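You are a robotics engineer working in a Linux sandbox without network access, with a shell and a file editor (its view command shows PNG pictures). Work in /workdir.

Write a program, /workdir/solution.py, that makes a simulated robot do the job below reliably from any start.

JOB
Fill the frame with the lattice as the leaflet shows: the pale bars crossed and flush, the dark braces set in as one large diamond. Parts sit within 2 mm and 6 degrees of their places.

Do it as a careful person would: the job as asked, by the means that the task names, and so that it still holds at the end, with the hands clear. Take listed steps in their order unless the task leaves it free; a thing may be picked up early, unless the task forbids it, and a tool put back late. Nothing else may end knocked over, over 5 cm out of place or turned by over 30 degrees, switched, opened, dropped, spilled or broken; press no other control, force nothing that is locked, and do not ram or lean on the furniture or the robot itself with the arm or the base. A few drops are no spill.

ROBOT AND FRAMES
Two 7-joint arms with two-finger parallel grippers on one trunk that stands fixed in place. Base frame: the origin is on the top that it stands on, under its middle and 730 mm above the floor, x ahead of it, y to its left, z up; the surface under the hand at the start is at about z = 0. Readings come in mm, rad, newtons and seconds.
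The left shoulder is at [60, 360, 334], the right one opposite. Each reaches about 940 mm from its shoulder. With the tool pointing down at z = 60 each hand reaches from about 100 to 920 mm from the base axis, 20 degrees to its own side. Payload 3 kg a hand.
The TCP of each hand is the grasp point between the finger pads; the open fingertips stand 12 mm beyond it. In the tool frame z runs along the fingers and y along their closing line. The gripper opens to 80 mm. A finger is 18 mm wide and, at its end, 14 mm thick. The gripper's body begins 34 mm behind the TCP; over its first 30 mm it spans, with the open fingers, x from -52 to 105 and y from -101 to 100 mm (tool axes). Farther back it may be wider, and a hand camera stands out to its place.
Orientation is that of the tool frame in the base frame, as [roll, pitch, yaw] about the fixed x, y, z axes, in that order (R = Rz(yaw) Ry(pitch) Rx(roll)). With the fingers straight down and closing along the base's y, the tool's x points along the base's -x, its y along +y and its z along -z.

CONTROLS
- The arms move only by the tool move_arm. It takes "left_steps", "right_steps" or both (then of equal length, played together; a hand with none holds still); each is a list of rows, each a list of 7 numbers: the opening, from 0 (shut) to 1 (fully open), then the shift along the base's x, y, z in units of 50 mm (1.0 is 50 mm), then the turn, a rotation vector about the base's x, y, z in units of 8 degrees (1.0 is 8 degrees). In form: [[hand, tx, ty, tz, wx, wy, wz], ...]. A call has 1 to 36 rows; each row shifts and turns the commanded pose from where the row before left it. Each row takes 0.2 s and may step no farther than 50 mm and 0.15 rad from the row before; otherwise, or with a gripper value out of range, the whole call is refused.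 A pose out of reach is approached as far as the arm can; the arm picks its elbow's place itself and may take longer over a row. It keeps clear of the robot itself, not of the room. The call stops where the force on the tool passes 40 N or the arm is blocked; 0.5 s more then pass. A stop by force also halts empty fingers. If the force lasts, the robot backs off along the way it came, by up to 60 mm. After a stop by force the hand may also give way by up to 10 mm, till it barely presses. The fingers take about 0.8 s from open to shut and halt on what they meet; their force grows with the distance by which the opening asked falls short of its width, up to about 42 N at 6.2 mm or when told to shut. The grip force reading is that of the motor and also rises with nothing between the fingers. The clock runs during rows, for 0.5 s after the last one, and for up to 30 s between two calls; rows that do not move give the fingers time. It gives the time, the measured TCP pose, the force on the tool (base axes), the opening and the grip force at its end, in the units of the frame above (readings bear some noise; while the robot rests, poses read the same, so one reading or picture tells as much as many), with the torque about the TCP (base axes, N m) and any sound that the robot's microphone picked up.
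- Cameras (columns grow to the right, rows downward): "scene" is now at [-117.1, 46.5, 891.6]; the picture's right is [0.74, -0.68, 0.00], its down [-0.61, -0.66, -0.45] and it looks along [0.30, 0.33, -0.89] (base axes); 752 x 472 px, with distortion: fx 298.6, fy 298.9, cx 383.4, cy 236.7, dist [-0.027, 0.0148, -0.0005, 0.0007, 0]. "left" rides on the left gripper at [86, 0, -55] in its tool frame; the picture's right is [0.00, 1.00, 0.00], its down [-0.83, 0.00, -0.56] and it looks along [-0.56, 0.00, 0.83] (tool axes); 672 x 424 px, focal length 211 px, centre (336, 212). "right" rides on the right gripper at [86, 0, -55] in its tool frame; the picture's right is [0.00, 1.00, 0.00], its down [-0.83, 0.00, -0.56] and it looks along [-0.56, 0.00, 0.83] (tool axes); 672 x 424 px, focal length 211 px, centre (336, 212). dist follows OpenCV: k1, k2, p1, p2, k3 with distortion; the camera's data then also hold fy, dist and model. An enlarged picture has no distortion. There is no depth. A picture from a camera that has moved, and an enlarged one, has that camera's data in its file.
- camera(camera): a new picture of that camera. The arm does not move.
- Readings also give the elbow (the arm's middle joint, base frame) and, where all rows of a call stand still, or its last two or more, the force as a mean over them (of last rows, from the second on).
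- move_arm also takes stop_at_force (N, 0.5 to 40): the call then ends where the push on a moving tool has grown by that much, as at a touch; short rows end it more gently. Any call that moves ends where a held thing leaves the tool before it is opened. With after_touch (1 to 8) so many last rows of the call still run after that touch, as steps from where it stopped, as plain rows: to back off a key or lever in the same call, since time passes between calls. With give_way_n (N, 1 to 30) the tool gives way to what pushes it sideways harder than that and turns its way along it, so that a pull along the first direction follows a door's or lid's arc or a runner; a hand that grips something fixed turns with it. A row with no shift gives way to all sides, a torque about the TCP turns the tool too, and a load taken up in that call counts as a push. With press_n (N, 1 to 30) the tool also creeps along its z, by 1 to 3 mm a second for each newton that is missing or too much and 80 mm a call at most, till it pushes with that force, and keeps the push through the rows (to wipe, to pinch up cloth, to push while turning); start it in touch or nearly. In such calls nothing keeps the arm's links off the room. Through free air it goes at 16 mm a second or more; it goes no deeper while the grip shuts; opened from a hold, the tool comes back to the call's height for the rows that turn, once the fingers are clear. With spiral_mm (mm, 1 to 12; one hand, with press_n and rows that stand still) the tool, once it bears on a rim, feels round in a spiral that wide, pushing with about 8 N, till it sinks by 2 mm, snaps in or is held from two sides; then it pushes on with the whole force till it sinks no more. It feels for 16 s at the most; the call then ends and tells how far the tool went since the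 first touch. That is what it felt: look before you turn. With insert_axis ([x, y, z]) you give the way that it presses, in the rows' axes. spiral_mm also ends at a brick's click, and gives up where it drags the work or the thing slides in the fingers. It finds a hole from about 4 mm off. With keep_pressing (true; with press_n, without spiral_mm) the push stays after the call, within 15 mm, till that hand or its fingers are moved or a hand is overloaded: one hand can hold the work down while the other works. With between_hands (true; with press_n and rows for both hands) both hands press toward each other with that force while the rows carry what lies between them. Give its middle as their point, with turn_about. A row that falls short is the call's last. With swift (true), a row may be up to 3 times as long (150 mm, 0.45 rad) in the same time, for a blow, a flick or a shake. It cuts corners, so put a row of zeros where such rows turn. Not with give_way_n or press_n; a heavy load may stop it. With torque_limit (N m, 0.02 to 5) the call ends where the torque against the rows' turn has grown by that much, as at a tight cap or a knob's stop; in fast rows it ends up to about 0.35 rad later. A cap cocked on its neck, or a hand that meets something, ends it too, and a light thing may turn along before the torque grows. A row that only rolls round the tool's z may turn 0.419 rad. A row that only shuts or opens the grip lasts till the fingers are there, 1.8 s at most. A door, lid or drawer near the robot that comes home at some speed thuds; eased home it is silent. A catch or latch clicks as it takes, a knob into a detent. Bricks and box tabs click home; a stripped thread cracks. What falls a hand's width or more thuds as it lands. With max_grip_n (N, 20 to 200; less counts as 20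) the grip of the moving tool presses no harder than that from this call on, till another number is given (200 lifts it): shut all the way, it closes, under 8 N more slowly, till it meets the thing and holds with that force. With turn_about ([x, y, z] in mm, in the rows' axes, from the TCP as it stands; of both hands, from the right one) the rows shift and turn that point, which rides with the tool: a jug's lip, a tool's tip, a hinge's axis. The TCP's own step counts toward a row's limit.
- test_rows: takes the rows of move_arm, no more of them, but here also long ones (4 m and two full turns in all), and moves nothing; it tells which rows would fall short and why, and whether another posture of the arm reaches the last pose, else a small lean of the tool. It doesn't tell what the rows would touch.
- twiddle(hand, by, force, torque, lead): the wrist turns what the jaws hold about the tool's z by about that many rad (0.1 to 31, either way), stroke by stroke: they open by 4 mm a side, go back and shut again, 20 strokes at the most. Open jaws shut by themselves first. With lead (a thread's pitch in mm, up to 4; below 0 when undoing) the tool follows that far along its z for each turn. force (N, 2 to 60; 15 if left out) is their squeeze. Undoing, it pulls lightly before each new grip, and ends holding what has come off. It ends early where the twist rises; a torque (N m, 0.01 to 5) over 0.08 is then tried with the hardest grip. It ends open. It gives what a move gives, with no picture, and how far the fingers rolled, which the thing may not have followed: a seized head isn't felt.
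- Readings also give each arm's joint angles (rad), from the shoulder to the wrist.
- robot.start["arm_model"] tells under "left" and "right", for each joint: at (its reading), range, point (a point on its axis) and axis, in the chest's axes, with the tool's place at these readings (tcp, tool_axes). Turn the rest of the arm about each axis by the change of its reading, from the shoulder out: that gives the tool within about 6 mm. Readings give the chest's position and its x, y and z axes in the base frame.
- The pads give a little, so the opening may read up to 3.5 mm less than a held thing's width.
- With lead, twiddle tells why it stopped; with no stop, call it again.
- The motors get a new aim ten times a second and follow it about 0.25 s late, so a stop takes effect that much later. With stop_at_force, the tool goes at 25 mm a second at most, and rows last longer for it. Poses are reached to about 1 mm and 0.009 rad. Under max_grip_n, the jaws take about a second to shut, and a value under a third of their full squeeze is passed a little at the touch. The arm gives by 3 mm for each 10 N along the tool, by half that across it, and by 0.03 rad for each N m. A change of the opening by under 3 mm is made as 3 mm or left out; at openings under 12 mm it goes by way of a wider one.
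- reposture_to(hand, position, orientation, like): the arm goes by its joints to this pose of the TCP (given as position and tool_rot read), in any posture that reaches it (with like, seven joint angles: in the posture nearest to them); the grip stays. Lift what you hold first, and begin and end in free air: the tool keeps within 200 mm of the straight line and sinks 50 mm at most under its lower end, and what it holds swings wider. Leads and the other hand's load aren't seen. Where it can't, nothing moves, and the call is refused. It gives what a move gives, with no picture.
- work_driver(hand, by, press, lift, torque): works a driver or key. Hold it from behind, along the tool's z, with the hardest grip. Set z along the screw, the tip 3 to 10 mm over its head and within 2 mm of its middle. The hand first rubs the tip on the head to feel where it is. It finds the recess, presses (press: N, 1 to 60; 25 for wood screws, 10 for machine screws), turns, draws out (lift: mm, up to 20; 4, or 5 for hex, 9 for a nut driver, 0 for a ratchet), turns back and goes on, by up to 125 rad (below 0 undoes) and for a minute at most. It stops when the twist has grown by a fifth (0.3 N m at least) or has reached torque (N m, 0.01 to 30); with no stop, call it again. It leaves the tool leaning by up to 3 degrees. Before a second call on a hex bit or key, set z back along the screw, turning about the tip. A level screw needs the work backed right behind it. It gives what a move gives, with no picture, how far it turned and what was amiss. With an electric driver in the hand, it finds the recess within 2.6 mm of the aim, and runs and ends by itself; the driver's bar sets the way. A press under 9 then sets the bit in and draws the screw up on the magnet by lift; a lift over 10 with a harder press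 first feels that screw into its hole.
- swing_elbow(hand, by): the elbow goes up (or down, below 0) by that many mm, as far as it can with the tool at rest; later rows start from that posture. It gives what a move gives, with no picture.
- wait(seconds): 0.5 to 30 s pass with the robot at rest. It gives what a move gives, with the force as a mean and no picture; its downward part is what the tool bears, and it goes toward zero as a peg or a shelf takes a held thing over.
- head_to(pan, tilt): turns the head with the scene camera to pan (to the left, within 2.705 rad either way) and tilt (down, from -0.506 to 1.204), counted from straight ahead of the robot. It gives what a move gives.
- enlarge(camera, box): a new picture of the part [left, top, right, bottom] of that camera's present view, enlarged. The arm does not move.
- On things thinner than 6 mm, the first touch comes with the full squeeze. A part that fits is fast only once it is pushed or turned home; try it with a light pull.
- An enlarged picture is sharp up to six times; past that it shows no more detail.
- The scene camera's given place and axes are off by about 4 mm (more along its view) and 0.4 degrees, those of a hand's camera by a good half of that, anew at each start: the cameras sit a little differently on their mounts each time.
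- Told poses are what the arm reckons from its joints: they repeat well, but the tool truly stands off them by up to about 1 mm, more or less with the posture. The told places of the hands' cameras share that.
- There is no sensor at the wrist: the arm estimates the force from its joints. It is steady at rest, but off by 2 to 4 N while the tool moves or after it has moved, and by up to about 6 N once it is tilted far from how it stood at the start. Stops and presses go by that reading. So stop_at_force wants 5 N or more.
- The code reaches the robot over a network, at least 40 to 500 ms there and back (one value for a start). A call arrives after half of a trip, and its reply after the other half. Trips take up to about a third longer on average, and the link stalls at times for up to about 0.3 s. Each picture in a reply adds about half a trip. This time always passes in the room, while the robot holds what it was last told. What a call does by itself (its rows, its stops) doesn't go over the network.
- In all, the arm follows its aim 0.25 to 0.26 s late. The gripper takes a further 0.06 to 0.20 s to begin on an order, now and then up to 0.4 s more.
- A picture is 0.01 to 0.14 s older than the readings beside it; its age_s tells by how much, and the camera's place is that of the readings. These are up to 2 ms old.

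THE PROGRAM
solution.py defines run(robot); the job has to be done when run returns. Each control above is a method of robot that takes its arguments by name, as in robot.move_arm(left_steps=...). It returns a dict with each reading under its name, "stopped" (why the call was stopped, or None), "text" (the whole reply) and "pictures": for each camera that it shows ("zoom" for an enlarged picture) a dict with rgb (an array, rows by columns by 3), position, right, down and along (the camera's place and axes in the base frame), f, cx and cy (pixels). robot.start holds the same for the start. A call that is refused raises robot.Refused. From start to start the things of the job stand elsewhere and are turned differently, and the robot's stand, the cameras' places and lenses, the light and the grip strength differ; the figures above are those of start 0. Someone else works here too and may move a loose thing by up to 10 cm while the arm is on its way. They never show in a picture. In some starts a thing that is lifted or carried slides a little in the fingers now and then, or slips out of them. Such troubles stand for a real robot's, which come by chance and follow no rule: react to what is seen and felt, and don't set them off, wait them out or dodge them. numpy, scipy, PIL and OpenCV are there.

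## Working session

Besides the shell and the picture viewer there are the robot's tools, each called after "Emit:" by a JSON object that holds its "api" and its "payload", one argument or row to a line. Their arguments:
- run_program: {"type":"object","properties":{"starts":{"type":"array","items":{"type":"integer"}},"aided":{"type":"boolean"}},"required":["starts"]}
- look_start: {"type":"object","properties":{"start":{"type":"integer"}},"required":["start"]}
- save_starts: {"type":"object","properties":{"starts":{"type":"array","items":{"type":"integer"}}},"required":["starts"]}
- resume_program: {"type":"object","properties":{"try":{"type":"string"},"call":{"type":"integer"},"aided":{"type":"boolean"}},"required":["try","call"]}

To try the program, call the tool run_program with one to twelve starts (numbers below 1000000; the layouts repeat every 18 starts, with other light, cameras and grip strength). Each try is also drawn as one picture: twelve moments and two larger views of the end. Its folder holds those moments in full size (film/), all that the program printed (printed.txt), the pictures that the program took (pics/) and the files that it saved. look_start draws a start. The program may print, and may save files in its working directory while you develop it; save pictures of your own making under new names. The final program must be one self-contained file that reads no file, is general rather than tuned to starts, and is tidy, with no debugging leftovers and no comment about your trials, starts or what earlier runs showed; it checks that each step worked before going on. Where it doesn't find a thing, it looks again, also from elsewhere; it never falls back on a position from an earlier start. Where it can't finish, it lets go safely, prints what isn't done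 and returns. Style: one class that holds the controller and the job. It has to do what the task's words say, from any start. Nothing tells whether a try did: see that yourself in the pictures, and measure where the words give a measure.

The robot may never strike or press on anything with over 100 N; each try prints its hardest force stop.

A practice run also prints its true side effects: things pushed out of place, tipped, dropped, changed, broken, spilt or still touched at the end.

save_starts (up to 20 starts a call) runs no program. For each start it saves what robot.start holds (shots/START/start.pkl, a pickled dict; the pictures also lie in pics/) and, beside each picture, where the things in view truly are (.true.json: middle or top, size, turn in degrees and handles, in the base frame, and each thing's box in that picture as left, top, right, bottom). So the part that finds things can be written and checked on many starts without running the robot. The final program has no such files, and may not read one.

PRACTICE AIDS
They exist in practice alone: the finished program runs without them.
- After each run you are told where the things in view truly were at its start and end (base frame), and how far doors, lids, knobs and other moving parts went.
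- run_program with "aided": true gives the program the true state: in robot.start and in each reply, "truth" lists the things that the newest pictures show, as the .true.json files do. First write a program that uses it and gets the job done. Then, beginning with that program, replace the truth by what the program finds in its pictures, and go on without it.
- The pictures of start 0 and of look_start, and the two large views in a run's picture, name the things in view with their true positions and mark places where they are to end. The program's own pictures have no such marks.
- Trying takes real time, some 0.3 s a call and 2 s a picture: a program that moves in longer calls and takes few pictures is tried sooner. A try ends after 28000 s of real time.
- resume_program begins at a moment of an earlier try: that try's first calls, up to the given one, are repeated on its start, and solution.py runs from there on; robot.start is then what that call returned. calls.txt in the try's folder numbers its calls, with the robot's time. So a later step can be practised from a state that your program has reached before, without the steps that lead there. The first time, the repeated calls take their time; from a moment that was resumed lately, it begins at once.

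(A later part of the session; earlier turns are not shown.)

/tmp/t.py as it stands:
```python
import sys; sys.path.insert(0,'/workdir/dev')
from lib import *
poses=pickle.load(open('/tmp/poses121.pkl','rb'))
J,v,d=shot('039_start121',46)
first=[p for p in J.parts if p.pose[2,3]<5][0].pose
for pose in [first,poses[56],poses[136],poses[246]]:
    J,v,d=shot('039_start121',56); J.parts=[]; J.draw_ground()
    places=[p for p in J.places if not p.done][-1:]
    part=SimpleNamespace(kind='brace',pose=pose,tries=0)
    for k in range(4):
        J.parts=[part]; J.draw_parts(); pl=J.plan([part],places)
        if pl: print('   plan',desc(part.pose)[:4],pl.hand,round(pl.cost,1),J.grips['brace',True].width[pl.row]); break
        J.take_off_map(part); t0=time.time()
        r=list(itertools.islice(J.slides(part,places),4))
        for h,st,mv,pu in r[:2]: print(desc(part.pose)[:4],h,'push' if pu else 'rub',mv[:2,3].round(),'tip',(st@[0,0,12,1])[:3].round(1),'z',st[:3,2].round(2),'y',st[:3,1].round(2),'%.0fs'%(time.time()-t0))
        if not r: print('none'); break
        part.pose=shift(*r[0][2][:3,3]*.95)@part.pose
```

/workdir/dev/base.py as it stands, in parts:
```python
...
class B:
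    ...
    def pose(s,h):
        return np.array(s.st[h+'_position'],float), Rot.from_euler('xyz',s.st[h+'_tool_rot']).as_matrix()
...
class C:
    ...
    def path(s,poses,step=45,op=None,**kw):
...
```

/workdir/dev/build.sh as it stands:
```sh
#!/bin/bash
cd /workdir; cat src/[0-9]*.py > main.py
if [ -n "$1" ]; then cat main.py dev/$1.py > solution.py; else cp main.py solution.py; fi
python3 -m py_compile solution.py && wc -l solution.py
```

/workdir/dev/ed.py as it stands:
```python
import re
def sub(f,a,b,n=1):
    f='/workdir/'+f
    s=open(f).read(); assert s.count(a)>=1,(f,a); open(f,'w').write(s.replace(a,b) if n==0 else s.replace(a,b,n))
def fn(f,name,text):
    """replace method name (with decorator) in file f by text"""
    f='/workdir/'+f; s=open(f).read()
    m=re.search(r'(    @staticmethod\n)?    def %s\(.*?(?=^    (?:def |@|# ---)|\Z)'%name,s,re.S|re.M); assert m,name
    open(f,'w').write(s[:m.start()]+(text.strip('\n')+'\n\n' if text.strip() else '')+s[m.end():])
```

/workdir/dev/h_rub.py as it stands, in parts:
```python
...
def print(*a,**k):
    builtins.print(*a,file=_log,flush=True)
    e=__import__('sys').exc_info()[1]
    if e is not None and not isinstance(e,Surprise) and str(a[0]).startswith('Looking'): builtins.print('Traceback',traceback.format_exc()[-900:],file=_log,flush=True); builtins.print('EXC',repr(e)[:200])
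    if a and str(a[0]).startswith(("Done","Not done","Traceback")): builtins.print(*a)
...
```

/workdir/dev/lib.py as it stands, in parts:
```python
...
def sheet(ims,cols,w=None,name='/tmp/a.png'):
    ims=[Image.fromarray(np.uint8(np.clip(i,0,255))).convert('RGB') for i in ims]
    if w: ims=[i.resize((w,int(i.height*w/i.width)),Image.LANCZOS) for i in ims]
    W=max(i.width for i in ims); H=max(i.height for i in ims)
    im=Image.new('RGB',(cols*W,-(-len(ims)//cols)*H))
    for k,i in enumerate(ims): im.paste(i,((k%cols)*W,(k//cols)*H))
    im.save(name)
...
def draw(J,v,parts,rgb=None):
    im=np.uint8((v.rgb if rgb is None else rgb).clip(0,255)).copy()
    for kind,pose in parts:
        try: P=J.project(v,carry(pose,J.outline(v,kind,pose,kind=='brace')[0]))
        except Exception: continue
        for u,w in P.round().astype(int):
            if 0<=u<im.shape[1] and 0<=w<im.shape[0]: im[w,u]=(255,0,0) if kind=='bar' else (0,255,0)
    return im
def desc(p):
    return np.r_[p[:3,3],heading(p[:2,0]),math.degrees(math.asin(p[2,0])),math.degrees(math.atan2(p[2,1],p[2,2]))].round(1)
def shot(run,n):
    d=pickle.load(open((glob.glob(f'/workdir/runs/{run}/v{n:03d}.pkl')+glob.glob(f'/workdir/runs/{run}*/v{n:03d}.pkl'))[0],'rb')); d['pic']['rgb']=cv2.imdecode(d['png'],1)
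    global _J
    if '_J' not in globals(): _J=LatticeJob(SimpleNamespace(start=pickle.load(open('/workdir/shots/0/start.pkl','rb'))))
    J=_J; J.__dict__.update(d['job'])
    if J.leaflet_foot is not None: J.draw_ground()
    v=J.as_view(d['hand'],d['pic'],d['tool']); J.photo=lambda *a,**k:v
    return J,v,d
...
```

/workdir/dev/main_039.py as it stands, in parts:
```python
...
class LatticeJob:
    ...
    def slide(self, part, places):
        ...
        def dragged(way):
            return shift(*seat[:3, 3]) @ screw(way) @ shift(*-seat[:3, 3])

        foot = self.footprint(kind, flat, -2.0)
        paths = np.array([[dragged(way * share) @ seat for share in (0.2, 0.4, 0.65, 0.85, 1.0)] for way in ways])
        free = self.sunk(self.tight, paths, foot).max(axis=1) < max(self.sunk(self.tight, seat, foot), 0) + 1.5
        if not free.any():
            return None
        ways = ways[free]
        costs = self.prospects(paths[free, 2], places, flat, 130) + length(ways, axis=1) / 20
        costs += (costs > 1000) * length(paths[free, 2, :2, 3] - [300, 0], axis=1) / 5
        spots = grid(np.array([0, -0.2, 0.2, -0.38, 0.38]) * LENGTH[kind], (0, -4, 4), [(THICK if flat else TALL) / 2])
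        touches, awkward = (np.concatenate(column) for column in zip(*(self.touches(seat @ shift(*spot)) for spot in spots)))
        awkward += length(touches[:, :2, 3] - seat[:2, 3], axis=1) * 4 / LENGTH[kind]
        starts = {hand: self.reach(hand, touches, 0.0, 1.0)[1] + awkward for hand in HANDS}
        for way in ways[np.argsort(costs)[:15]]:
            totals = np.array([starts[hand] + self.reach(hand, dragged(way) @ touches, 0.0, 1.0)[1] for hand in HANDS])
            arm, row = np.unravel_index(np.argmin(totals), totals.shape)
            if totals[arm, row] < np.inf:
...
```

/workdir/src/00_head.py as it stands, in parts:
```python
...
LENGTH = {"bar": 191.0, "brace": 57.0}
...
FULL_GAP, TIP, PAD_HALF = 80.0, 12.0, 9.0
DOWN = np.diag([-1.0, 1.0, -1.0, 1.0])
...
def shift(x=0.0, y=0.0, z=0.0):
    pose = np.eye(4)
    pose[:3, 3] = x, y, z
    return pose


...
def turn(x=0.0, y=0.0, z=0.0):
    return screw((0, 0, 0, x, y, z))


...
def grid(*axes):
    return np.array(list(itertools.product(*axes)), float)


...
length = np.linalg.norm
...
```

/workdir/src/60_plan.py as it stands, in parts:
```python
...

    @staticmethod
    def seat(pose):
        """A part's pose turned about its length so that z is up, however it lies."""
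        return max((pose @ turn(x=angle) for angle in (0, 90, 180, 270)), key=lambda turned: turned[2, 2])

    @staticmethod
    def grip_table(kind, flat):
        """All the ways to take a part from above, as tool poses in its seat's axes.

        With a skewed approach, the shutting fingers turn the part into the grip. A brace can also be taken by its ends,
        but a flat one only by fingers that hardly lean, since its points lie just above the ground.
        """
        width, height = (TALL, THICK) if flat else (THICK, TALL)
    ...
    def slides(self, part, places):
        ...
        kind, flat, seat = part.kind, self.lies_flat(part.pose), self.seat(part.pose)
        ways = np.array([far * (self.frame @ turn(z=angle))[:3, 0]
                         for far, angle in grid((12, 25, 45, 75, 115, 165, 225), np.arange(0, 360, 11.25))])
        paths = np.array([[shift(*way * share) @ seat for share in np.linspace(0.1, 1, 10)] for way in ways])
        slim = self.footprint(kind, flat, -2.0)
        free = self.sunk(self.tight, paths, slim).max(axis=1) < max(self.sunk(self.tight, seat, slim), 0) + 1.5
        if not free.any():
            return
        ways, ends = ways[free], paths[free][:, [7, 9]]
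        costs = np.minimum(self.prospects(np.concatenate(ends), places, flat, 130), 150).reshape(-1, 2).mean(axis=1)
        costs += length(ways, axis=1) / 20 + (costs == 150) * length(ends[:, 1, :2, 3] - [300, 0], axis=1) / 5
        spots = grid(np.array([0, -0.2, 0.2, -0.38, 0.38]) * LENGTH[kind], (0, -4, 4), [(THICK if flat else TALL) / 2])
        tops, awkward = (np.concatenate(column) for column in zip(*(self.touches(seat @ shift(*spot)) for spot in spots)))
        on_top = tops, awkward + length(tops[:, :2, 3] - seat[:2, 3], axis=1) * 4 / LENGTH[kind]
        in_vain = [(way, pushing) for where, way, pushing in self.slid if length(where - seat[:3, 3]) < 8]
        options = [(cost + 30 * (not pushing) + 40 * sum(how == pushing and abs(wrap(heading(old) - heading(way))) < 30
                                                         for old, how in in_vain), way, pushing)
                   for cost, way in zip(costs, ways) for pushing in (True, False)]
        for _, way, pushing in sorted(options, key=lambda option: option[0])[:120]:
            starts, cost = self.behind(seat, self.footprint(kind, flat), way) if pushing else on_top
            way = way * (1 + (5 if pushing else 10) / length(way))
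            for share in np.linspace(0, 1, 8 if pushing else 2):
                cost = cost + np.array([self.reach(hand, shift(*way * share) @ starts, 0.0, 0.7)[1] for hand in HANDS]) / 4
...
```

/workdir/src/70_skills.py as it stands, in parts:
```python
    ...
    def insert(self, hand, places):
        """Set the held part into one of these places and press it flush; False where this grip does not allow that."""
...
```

View /tmp/a.png

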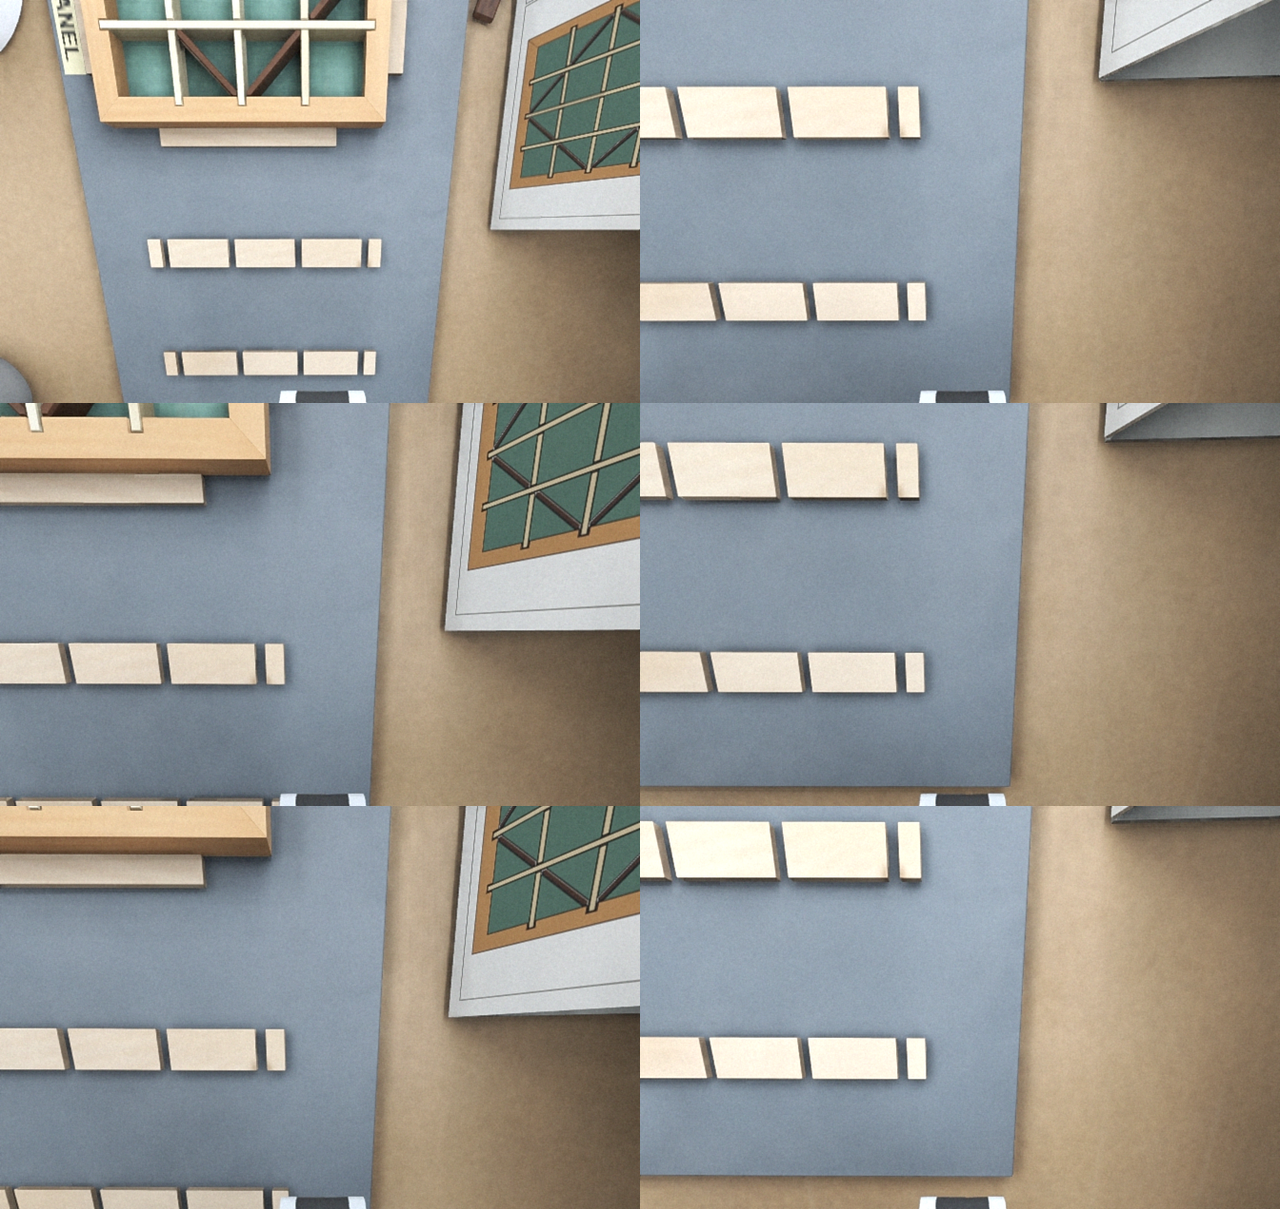

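```bash
cd /workdir && python3 - <<'E'
import sys; sys.path.insert(0,'/workdir/dev')
from ed import *
fn('src/60_plan.py','touches','''    @staticmethod
    def touches(pose, spots=((0, 0, 0),), yaws=range(0, 360, 15), inset=0.0):
        """Tool poses that set the shut fingertips on these spots of a pose, turned and leaning in all ways, and their costs.

        The first spots are the best. A leaning fingertip has its lowest edge on the spot, or by inset beyond it.
        """
        ways = grid(yaws, (0, -10, 10, -18, 18, -30, 30, -42, 42))
        tools = np.array([turn(z=yaw) @ shift(inset * np.sign(pitch)) @ turn(y=pitch) @ DOWN
                          @ shift(PAD_HALF * np.sign(pitch), 0, -TIP) for yaw, pitch in ways])
        return (np.concatenate([pose @ shift(*spot) @ tools for spot in spots]),
                np.concatenate([(ways[:, 1] / 18) ** 2 + rank / 5 for rank in range(len(spots))]))
''')
sub('src/60_plan.py',"""        tops, awkward = (np.concatenate(column) for column in zip(*(self.touches(seat @ shift(*spot)) for spot in spots)))
        on_top = tops, awkward + length(tops[:, :2, 3] - seat[:2, 3], axis=1) * 4 / LENGTH[kind]
""","""        on_top = self.touches(seat, spots)
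""")
sub('src/60_plan.py',"""        ways, ends = ways[free], paths[free][:, [7, 9]]
""","""        ways = ways[free]
        ends = paths[free][:, [7, 9]] @ np.array([shift(y=off) @ turn(z=off * 90 / LENGTH[kind]) for off in (-2.5, 2.5)])
""")
E
dev/build.sh h_log; python3 - <<'E'
import sys; sys.path.insert(0,'/workdir/dev')
from lib import *
ims=[]
for run in ('042_start117','042_start135','042_start153'):
    J,v,d=shot(run,18)
    p=min([p for p in J.parts if p.kind=='bar'],key=lambda p:p.pose[0,3]); print(run,desc(p.pose),p.score)
    parts=list(J.parts)
    for n in range(10,18):
        J,v,d=shot(run,n)
        if abs(v.told[1,3]-560)<70 and len(ims)<2: ims.append(draw(J,v,[(q.kind,q.pose) for q in parts]))
sheet(ims,2,640)
E
python3 /tmp/t.py
```

```text
1675 solution.py
042_start117 [179.  528.1   2.5  85.6  -0.  -90. ] 0.7035192415855698
042_start135 [175.1 527.7   2.6  85.2  -0.  -90. ] 0.812776595328378
042_start153 [176.5 526.5   2.6  85.2  -0.  -90. ] 0.7160584370987272
[482.4 367.3   2.5  72.5] left push [   0. -230.] tip [486.9 415.9   4.1] z [ 0.31  0.   -0.95] y [-0.  1.  0.] 1s
[482.4 367.3   2.5  72.5] left push [   0. -170.] tip [486.9 415.9   4.1] z [ 0.31  0.   -0.95] y [-0.  1.  0.] 1s
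[482.8 148.8   2.5  72.5] left push [  24. -118.] tip [478.1 196.7   2.9] z [ 0.17  0.03 -0.98] y [-0.2   0.98  0.  ] 2s
[482.8 148.8   2.5  72.5] left push [  33. -167.] tip [478.1 196.7   2.9] z [ 0.17  0.03 -0.98] y [-0.2   0.98  0.  ] 2s
   plan [505.2  37.    2.5  72.5] left 47.7 16.0
[482.3 290.9   2.5  72. ] left push [   0. -230.] tip [483.1 339.5   2.9] z [ 0.17  0.   -0.98] y [-0.  1.  0.] 1s
[482.3 290.9   2.5  72. ] left rub [   0. -235.] tip [490.9 290.4   7.8] z [ 0.31 -0.02 -0.95] y [0.05 1.   0.  ] 1s
   plan [482.7  72.4   2.5  72. ] left 69.0 16.0
[476.  285.1   2.5  80.2] left push [   0. -230.] tip [480.8 333.6   2.9] z [ 0.17  0.   -0.98] y [-0.  1.  0.] 1s
[476.  285.1   2.5  80.2] left push [ -3. -17.] tip [485.8 331.8   4.1] z [ 0.3  -0.06 -0.95] y [0.19 0.98 0.  ] 1s
   plan [476.4  66.6   2.5  80.2] left 69.0 57.0
[474.1 273.8   2.5  83.5] left push [   0. -170.] tip [478.9 322.1   2.9] z [ 0.17  0.   -0.98] y [-0.  1.  0.] 1s
[474.1 273.8   2.5  83.5] left push [   0. -230.] tip [478.9 322.1   2.9] z [ 0.17  0.   -0.98] y [-0.  1.  0.] 1s
   plan [474.4 112.3   2.5  83.5] left 68.9 57.0
```

View /tmp/a.png

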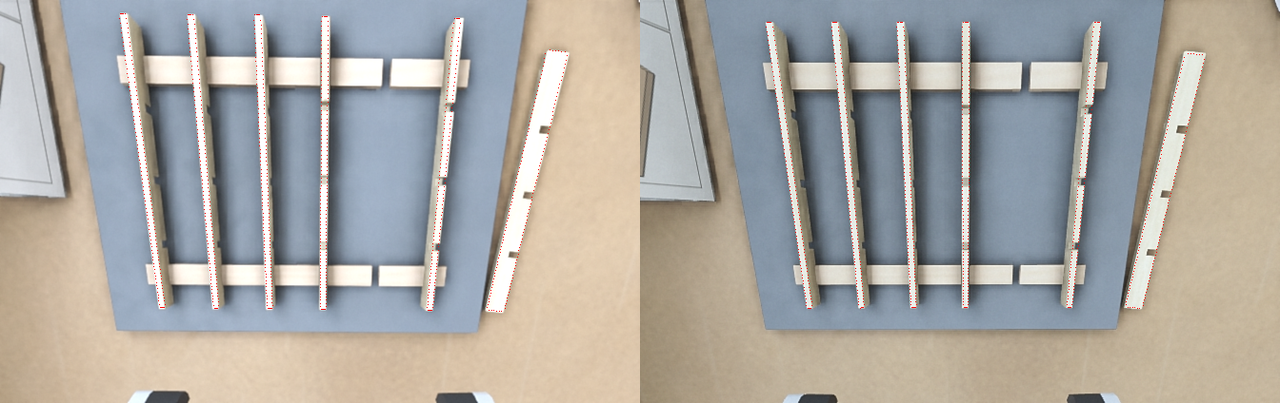

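```bash
cd /workdir; ls; ls src dev; cat dev/build.sh; wc -l src/*
```

```text
__pycache__
dev
main.py
pics
runs
shots
solution.py
src
start0
dev:
base.py
bed.sh
build.sh
e1.py
e2.py
e3.py
e4.py
e5.py
e6.py
e7.py
e8.py
ed.py
h_coax.py
h_collect.py
h_dead.py
h_drop.py
h_end.py
h_frame.py
h_log.py
h_reach.py
h_rub.py
h_survey.py
ho.py
kin.py
last.sh
layouts.py
lg.sh
lib.py
main_025.py
main_039.py
mont.py
odd.sh
sol_027.py
t_check.py
t_grips.py
t_look.py
t_meas.py
t_mix.py
t_plan.py
t_push.py
t_raised.py
t_reach.py
t_spot.py
t_survey.py
v.py
v_end.py
v_meas.py
v_measure.py
x_head.py

src:
00_head.py
10_kin.py
20_motion.py
30_view.py
40_fit.py
45_parts.py
50_map.py
55_survey.py
60_plan.py
70_skills.py
80_job.py
99_tail.py
#!/bin/bash
cd /workdir; cat src/[0-9]*.py > main.py
if [ -n "$1" ]; then cat main.py dev/$1.py > solution.py; else cp main.py solution.py; fi
python3 -m py_compile solution.py && wc -l solution.py
  146 src/00_head.py
   70 src/10_kin.py
  126 src/20_motion.py
   54 src/30_view.py
  101 src/40_fit.py
  253 src/45_parts.py
   86 src/50_map.py
  100 src/55_survey.py
  244 src/60_plan.py
  345 src/70_skills.py
   96 src/80_job.py
    3 src/99_tail.py
 1624 total
```

```bash
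cd /workdir; cat src/00_head.py src/10_kin.py src/20_motion.py src/30_view.py
```

```text
"""Fill the lattice frame: three bars, three bars across them, then the diamond of eight braces.

Lengths are in mm and angles in degrees; a pose is a 4 x 4 matrix in the base frame.
A part's own axes are x along it, y through its thickness and z up when it stands on its edge.
"""
import contextlib
import itertools
import math
from types import SimpleNamespace

import cv2
import numpy as np
from scipy import ndimage
from scipy.spatial import ConvexHull
from scipy.spatial.transform import Rotation

HANDS = ("left", "right")

# The kit.
LENGTH = {"bar": 191.0, "brace": 57.0}
THICK, TALL, CHAMFER = 5.0, 16.0, 0.8
PITCH = 46.25
INNER, OUTER = 90.0, 106.0
BOARD_Z, RAIL_Z, FLOOR_Z, TOP_Z = 11.0, 16.0, 14.0, 30.0
RIM = np.array([(*spot, 0.0) for side in (-98.0, 98.0) for along in (np.arange(4) - 1.5) * PITCH
                for spot in ((side, along), (along, side))])  # spots on the frame's rim, between its slots
# The board and what is fixed on it, as seen from the frame's middle: x from, x to, y from, y to, top.
BOARD = (-143, 167, -390, 390, BOARD_Z)
FITTINGS = [(-107, 131, 191, 209, RAIL_Z), (-107, 131, 331, 349, RAIL_Z), (-95, 112, -214, -190, RAIL_Z),
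            (-95, 112, -322, -298, RAIL_Z), (-119, 119, -69, 69, RAIL_Z), (-69, 69, -119, 119, RAIL_Z),
            (-140, -119, -69, 69, BOARD_Z)]
BENCH_HALF = 545.0  # farther to the side than this, the bench belongs to other kits
WALL, WALL_Z = 350.0, 900.0  # the window wall, as seen from the frame's middle
LEAFLET_SLOPE, LEAFLET_Z = 2.05, 270.0
FOOT, FOOT_ROOM, FOOT_Z = 78, 104, 300.0  # an arm's foot: its radius, and how near the robot lets a hand come
MAP_CORNER, MAP_SIZE = np.array([-100.0, -1100.0]), (1100, 2200)

# The hand.
FULL_GAP, TIP, PAD_HALF = 80.0, 12.0, 9.0
DOWN = np.diag([-1.0, 1.0, -1.0, 1.0])
CAMERA = np.array([[0.0, -0.8275, -0.5616, 86.0], [1.0, 0.0, 0.0, 0.0],
                   [0.0, -0.5616, 0.8275, -55.0], [0.0, 0.0, 0.0, 1.0]])
SAFE_Z, EASY_RADIUS, HOVER = 380.0, 430.0, 45.0
AHEAD, WIDE = [176, 0, 496, 262], [116, 0, 556, 278]  # parts of a hand camera's picture that the fingers leave free

FLUSH = 1.3  # by how much a part may feel higher or lower than the rim
RAISED = 1.8  # how much too high the frame is once it has ridden up on its cleats
PATIENCE = 24  # how many rounds in a row may bring no further part in

# What each further handling of a part costs in planning.
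RELAY, HAND_OVER = 20.0, 25.0


def shift(x=0.0, y=0.0, z=0.0):
    pose = np.eye(4)
    pose[:3, 3] = x, y, z
    return pose


def screw(six):
    """The pose with this shift and rotation vector."""
    pose = shift(*six[:3])
    pose[:3, :3] = cv2.Rodrigues(np.radians(np.array(six[3:], float)))[0]
    return pose


def unscrew(pose):
    return np.r_[pose[:3, 3], Rotation.from_matrix(pose[:3, :3]).as_rotvec(degrees=True)]


def turn(x=0.0, y=0.0, z=0.0):
    return screw((0, 0, 0, x, y, z))


def carry(pose, points):
    """Points taken along by one pose or by each of several."""
    return points @ np.swapaxes(pose[..., :3, :3], -1, -2) + pose[..., None, :3, 3]


def grid(*axes):
    return np.array(list(itertools.product(*axes)), float)


def wrap(angle, period=360.0):
    return (angle + period / 2) % period - period / 2


def heading(vector):
    return math.degrees(math.atan2(vector[1], vector[0]))


def levelled(pose):
    """A pose's place and heading in the plane of the table."""
    return shift(*pose[:2, 3]) @ turn(z=heading(pose[:2, 0]))


def apart(poses, pose):
    """How much each of these poses differs from one, with 10 degrees counting about as much as 17 mm."""
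    return length((poses - pose)[:, :3] * [70, 70, 70, 1], axis=(1, 2))


inverse = np.linalg.inv
length = np.linalg.norm


class Surprise(Exception):
    """A step did not work out, so the bench has to be looked over anew."""


class LatticeJob:
    """The controller of both arms, and the job."""

    def __init__(self, robot):
        self.robot = robot
        self.state = dict(robot.start)
        self.arms = {hand: self.arm_model(hand) for hand in HANDS}
        self.aim = {hand: self.tool(hand) for hand in HANDS}
        self.readings = {hand: 1 for hand in HANDS}
        self.gap = {hand: FULL_GAP for hand in HANDS}
        self.mount = {hand: np.eye(4) for hand in HANDS}
        self.held = {hand: None for hand in HANDS}
        self.parked = {hand: False for hand in HANDS}
        self.tint, self.firmness = {}, 16.0
        self.finger_points, self.body_points = self.hand_shape()
        self.grips = {(kind, flat): self.grip_table(kind, flat) for kind in LENGTH for flat in (False, True)}
        self.refused, self.missed, self.slid = [], [], []
        self.frame = self.overview = None
        self.places = self.leaflet()
        self.parts = []
        self.surveys, self.reseats, self.doubts = 0, 0, []
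        self.leaflet_foot, self.foreign = np.array([BOARD[1] + 6]), None
        self.ground = self.solid = self.tight = self.wide = np.zeros(MAP_SIZE[::-1], np.float32)

    @staticmethod
    def leaflet():
        """The parts' places in the frame, numbered by the leaflet's steps."""
        def place(step, kind, x, y, yaw, flip=0):
            pose = shift(x * PITCH, y * PITCH, FLOOR_Z + TALL / 2) @ turn(z=yaw) @ turn(x=flip)
            return SimpleNamespace(step=step, kind=kind, pose=pose, done=False, doubted=False, tries=0, pressed=0)

        places = [place(2, "bar", k, 0, 90) for k in (0, 1, -1)] + [place(3, "bar", 0, k, 0, 180) for k in (0, 1, -1)]
        for step, side in ((4, 1), (5, -1)):
            places += [place(step, "brace", x, y * side, -math.copysign(45, x * side))
                       for x, y in ((1.5, 0.5), (0.5, 1.5), (-0.5, 1.5), (-1.5, 0.5))]
        return places

    # ---------------------------------------------------------------- kinematics

    def arm_model(self, hand):
        model = self.robot.start["arm_model"][hand]
        chest = np.array(self.state["chest position"], float)
        axes = np.array(model["axis"], float)
        axes /= length(axes, axis=1, keepdims=True)
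        tool = shift(*(chest + model["tcp"]))
        tool[:3, :3] = Rotation.from_matrix(np.array(model["tool_axes"]).T).as_matrix()
        low, high = np.array(model["range"], float).T
        low[3] = max(low[3], 0.62)  # the elbow stays bent
        arm = SimpleNamespace(at=np.array(model["at"], float), low=low, high=high, axes=axes, tool=tool,
                              points=chest + np.array(model["point"], float),
                              cross=np.array([np.cross(np.eye(3), axis) for axis in axes]))
        arm.base = arm.points[0, :2]
        arm.ready = np.array([0.0, 0.3, 0.0, 2.1, 0.0, 0.74, (low[6] + high[6]) / 2])
        arm.rest = np.array([0.0, -0.8, 0.0, 1.6, 0.0, 1.4, arm.ready[6]])
        arm.mid_twist = heading(-self.forward(arm, arm.ready[None])[0][0, :3, 0])
        return arm

    @staticmethod
    def forward(arm, joints):
        """Tool poses, with the joints' points and axes, for rows of joint angles."""
        chain = np.tile(np.eye(4), (len(joints), 1, 1))
        points, axes = np.empty((2, len(joints), 7, 3))
        for i, cross in enumerate(arm.cross):
            points[:, i] = chain[:, :3, :3] @ arm.points[i] + chain[:, :3, 3]
            axes[:, i] = chain[:, :3, :3] @ arm.axes[i]
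            angle = (joints[:, i] - arm.at[i])[:, None, None]
            chain[:, :3, :3] = chain[:, :3, :3] @ (np.eye(3) + np.sin(angle) * cross + (1 - np.cos(angle)) * (cross @ cross))
            chain[:, :3, 3] = points[:, i] - chain[:, :3, :3] @ arm.points[i]
        return chain @ arm.tool, points, axes

    def posture(self, hand, poses):
        """Elbow-up joint angles for tool poses, and their strain: infinite where a pose is out of reach."""
        arm, poses = self.arms[hand], np.reshape(poses, (-1, 4, 4))
        polar = self.to_polar(hand, poses)
        joints = np.tile(arm.ready, (len(poses), 1))
        joints[:, 0] = np.radians(polar[:, 0]) * np.sign(arm.axes[0, 2])
        joints[:, 6] -= np.radians(polar[:, 3]) * np.sign(arm.axes[6] @ arm.tool[:3, 2])
        ease = np.array([1.0, 1.0, 0.05, 1.0, 1.0, 1.0, 1.0])
        for _ in range(16):
            joints = np.clip(joints, arm.low + 0.06, arm.high - 0.06)
            tool, points, axes = self.forward(arm, joints)
            spin = Rotation.from_matrix(poses[:, :3, :3] @ tool[:, :3, :3].transpose(0, 2, 1)).as_rotvec()
            error = np.c_[(poses[:, :3, 3] - tool[:, :3, 3]) / 300, spin]
            slope = np.concatenate([np.cross(axes, tool[:, None, :3, 3] - points) / 300, axes], axis=2)
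            eased = slope * ease[:, None]
            step = (eased @ np.linalg.solve(slope.transpose(0, 2, 1) @ eased + 2e-3 * np.eye(6), error[..., None]))[..., 0]
            joints = joints + step * np.minimum(1.0, 0.5 / (np.abs(step).max(axis=1, keepdims=True) + 1e-9))
        margin = np.minimum(joints - arm.low, arm.high - joints)
        strain = np.exp(-margin / 0.15).sum(axis=1) + 0.2 * joints[:, 2] ** 2 + 0.1 * joints[:, 4] ** 2
        return joints, np.where((length(error, axis=1) < 1e-3) & (np.abs(joints[:, 2]) < 0.7), strain, np.inf)

    def to_polar(self, hand, poses):
        """Poses as bearing, radius and height about the arm's base, twist from the wrist's middle, and lean."""
        arm = self.arms[hand]
        x, y = (poses[:, :2, 3] - arm.base).T
        bearing = np.degrees(np.arctan2(y, x))
        qx, qy, qz, qw = Rotation.from_matrix((poses @ DOWN)[:, :3, :3]).as_quat().T
        yaw = 2 * np.arctan2(qz, qw)
        lean = Rotation.from_rotvec(np.outer(-yaw, [0, 0, 1])) * Rotation.from_quat(np.c_[qx, qy, qz, qw])
        twist = wrap(np.degrees(yaw) - bearing - arm.mid_twist)
        return np.c_[bearing, np.hypot(x, y), poses[:, 2, 3], twist, lean.as_rotvec(degrees=True)[:, :2]]

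    def from_polar(self, hand, bearing, radius, height, twist, lean_x=0.0, lean_y=0.0):
        arm = self.arms[hand]
        return (shift(*arm.base, height) @ turn(z=bearing) @ shift(radius) @ turn(z=twist + arm.mid_twist)
                @ turn(lean_x, lean_y) @ DOWN)

    # -------------------------------------------------------------------- motion

    def tool(self, hand):
        pose = shift(*self.state[hand + "_position"])
        pose[:3, :3] = Rotation.from_euler("xyz", self.state[hand + "_tool_rot"]).as_matrix()
        return pose

    def rows(self, hand, poses, step=math.inf, swing=math.inf):
        """Rows that lead from the commanded pose through these poses, none longer than step and swing."""
        rows, last = [], self.aim[hand]
        for pose in poses:
            way, spin = pose[:3, 3] - last[:3, 3], unscrew(pose @ inverse(last))[3:]
            count = max(1, math.ceil(max(length(way) / step, length(spin) / swing)))
            rows += [[self.gap[hand] / FULL_GAP, *(way / count / 50).tolist(), *(spin / count / 8).tolist()]] * count
            last = pose
        return rows

    def move(self, hand, poses, step=48.0, **options):
        """Go through the poses; False where the arm was stopped or fell short.

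        After a stop the commanded pose is known only roughly, so it is averaged from the readings that follow.
        """
        rows = self.rows(hand, poses, step, 8.4)
        self.parked[hand] = False
        for first in range(0, len(rows), 36):
            self.state.update(self.robot.move_arm(**{hand + "_steps": rows[first:first + 36]}, **options))
            if self.state["stopped"]:
                break
        miss = unscrew(inverse(poses[-1]) @ self.tool(hand))
        arrived = not self.state["stopped"] and length(miss[:3]) < 8 and length(miss[3:]) < 4
        pressing = length(self.state[hand + "_force"]) > 6
        if self.state["stopped"] or not (arrived or pressing):
            self.aim[hand], self.readings[hand] = self.tool(hand), 0
        elif not pressing and not options:
            self.readings[hand] += 1
            self.aim[hand] = poses[-1] @ screw(miss / self.readings[hand])
        else:
            self.aim[hand] = poses[-1]
        self.check_hold(hand)
        return arrived

    def check_hold(self, hand):
        held = self.held[hand]
        if held and not -3.6 < self.state[hand + "_finger_gap"] - held.width < 2.5:
            self.held[hand] = None
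            self.doubts.append(self.aim[hand][:2, 3])
            self.note("lost", self.state[hand + "_finger_gap"], held.width, self.tool(hand)[:3, 3])
            raise Surprise(f"the {hand} hand does not hold its {held.kind}")

    def objection(self, hand, way, then):
        """What the arm has against going through these poses from its present posture; empty if nothing."""
        picked = [way[i] for i in np.unique(np.linspace(0, len(way) - 1, 30).round().astype(int))] + list(then)
        try:
            text = self.robot.test_rows(**{hand + "_steps": self.rows(hand, picked)})["text"]
        except self.robot.Refused as refusal:
            return str(refusal)
        return text if "fall short" in text else ""

    def set_gap(self, hand, gap, force=200):
        self.gap[hand] = gap
        self.state.update(self.robot.move_arm(**{hand + "_steps": [[gap / FULL_GAP] + [0.0] * 6] * 2}, max_grip_n=force))

    def reposture(self, hand, joints):
        """Go by the joints into this posture, high above the bench."""
        pose = self.forward(self.arms[hand], joints[None])[0][0]
        try:
            self.state.update(self.robot.reposture_to(
                hand=hand, position=pose[:3, 3].tolist(), like=joints.tolist(),
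                orientation=Rotation.from_matrix(pose[:3, :3]).as_euler("xyz").tolist()))
        except self.robot.Refused:
            return False
        arrived = length(self.tool(hand)[:3, 3] - pose[:3, 3]) < 8
        self.aim[hand], self.readings[hand] = (pose, 1) if arrived else (self.tool(hand), 0)
        self.parked[hand] = False
        self.check_hold(hand)
        return arrived

    def easy_pose(self, hand, pose, bearing=None):
        """The upright pose in the direction of this one, at an easy radius and at the height where nothing stands."""
        polar = self.to_polar(hand, pose[None])[0]
        return self.from_polar(hand, bearing or polar[0], EASY_RADIUS, SAFE_Z, np.clip(polar[3], -140, 140))

    def rise(self, hand):
        if self.aim[hand][2, 3] < SAFE_Z + 200:
            self.move(hand, self.route(hand, self.aim[hand], self.easy_pose(hand, self.aim[hand])))

    def park(self, hand):
        """Raise the arm tall over its own base, where it leaves the other one the most room."""
        if not self.parked[hand]:
            self.rise(hand)
            self.parked[hand] = self.reposture(hand, self.arms[hand].rest)

    def route(self, hand, start, goal):
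        """Poses from start to goal round the arm's base, kept off the wall and lifted over whatever stands between."""
        first, last = self.to_polar(hand, np.array([start, goal]))
        change = last - first
        way = length([math.radians(change[0]) * max(first[1], last[1]), change[1], change[2]])
        count = max(2, math.ceil(max(way / 44, length([change[0] + change[3], *change[4:]]) / 7.8)))
        poses = np.array([self.from_polar(hand, *(first + change * k / count)) for k in range(count + 1)])
        poses[:, 0, 3] = np.minimum(poses[:, 0, 3], max(start[0, 3], goal[0, 3], EASY_RADIUS))
        poses[:, 2, 3] += ndimage.maximum_filter1d(self.lift_needed(hand, poses), 3, mode="nearest")
        return [*poses, goal]

    def travel(self, hand, goal, then=(), alone=True):
        """Take the hand to a pose in free air, from which it can go on through the poses then.

        The other arm is parked first, unless both are at work. What the arm can't do is kept out of later plans.
        """
        if alone:
            self.park(HANDS[hand == "left"])
        way, objection = [], "parked"
        if not self.parked[hand]:
            way = self.route(hand, self.aim[hand], goal)
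            objection = self.objection(hand, way, then)
        if objection and "no clear posture" not in objection:
            self.rise(hand)
            easy = self.easy_pose(hand, goal, None if alone else math.copysign(20, self.arms[hand].base[1]))
            self.reposture(hand, self.posture(hand, easy)[0][0])
            way = self.route(hand, self.aim[hand], goal)
            objection = self.objection(hand, way, then)
        if objection or not self.move(hand, way):
            self.refused.append((hand, [goal, *then][-1]))
            if not objection:
                raise Surprise(f"the {hand} arm was held up on its way")
        return not objection

    # ------------------------------------------------------------------ pictures

    def photo(self, hand, box=None):
        """A picture of the hand's camera, or an enlarged one of this box."""
        reply = self.robot.camera(camera=hand) if box is None else self.robot.enlarge(camera=hand, box=box)
        return self.as_view(hand, reply["pictures"][hand if box is None else "zoom"], self.tool(hand))

    @staticmethod
    def as_view(hand, picture, tool):
        told = shift(*picture["position"])
        told[:3, :3] = Rotation.from_matrix(np.c_[picture["right"], picture["down"], picture["along"]]).as_matrix()
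        return SimpleNamespace(hand=hand, told=told, tool=tool, f=picture["f"], rgb=np.float32(picture["rgb"]) + 4,
                               centre=np.array([picture["cx"], picture["cy"]]) - 0.5, likeness={})

    def eye(self, view):
        return view.told @ self.mount[view.hand]

    def project(self, view, points):
        local = carry(inverse(self.eye(view)), points)
        return view.centre + view.f * local[..., :2] / np.maximum(local[..., 2:], 1.0)

    def sample(self, view, field, points):
        """A picture's values where it shows these points; nan beyond its edges."""
        at = np.float32(self.project(view, points))[None]
        return cv2.remap(field, at[..., 0], at[..., 1], cv2.INTER_LINEAR, borderValue=math.nan)[0]

    def homography(self, view, corner, scale=1.0):
        """The mapping into the view from a plan on the plane of the pose corner: columns along its x, rows along its y."""
        lens = np.array([[view.f, 0, view.centre[0]], [0, view.f, view.centre[1]], [0, 0, 1]])
        return lens @ (inverse(self.eye(view)) @ corner)[:3, [0, 1, 3]] @ np.diag([scale, scale, 1])

    def plan_view(self, view, image, corner, size, scale=1.0):
        mapping = self.homography(view, corner, scale)
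        return cv2.warpPerspective(image, mapping, size, flags=cv2.INTER_LINEAR | cv2.WARP_INVERSE_MAP)

    @staticmethod
    def greenness(rgb):
        red, green, blue = cv2.split(cv2.GaussianBlur(rgb, (0, 0), 1.0))
        return np.minimum(2 * green - red - blue, 4 * (green - blue) + 0.3 * green) / (red + green + blue)

    def spot_frame(self, view):
        """The frame's rough pose, from its green floor; None where the view shows no such square."""
        corner, scale = shift(0, -900, FLOOR_Z + 4), 2.0
        green = self.plan_view(view, self.greenness(view.rgb), corner, (450, 900), scale) > 0.06
        green = cv2.morphologyEx(np.uint8(green), cv2.MORPH_OPEN, np.ones((3, 3), np.uint8))
        green = cv2.morphologyEx(green, cv2.MORPH_CLOSE, np.ones((15, 15), np.uint8))
        squares = []
        for outline in cv2.findContours(green, cv2.RETR_EXTERNAL, cv2.CHAIN_APPROX_SIMPLE)[0]:
            middle, sides, angle = cv2.minAreaRect(outline)
            misfit = np.abs(np.array(sides) * scale - 2 * INNER + 6).max()
            if misfit < 22 and cv2.contourArea(outline) > 0.85 * sides[0] * sides[1]:
                squares.append((misfit, shift(middle[0] * scale, middle[1] * scale - 900) @ turn(z=wrap(angle, 90))))
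        return min(squares, key=lambda square: square[0])[1] if squares else None
```

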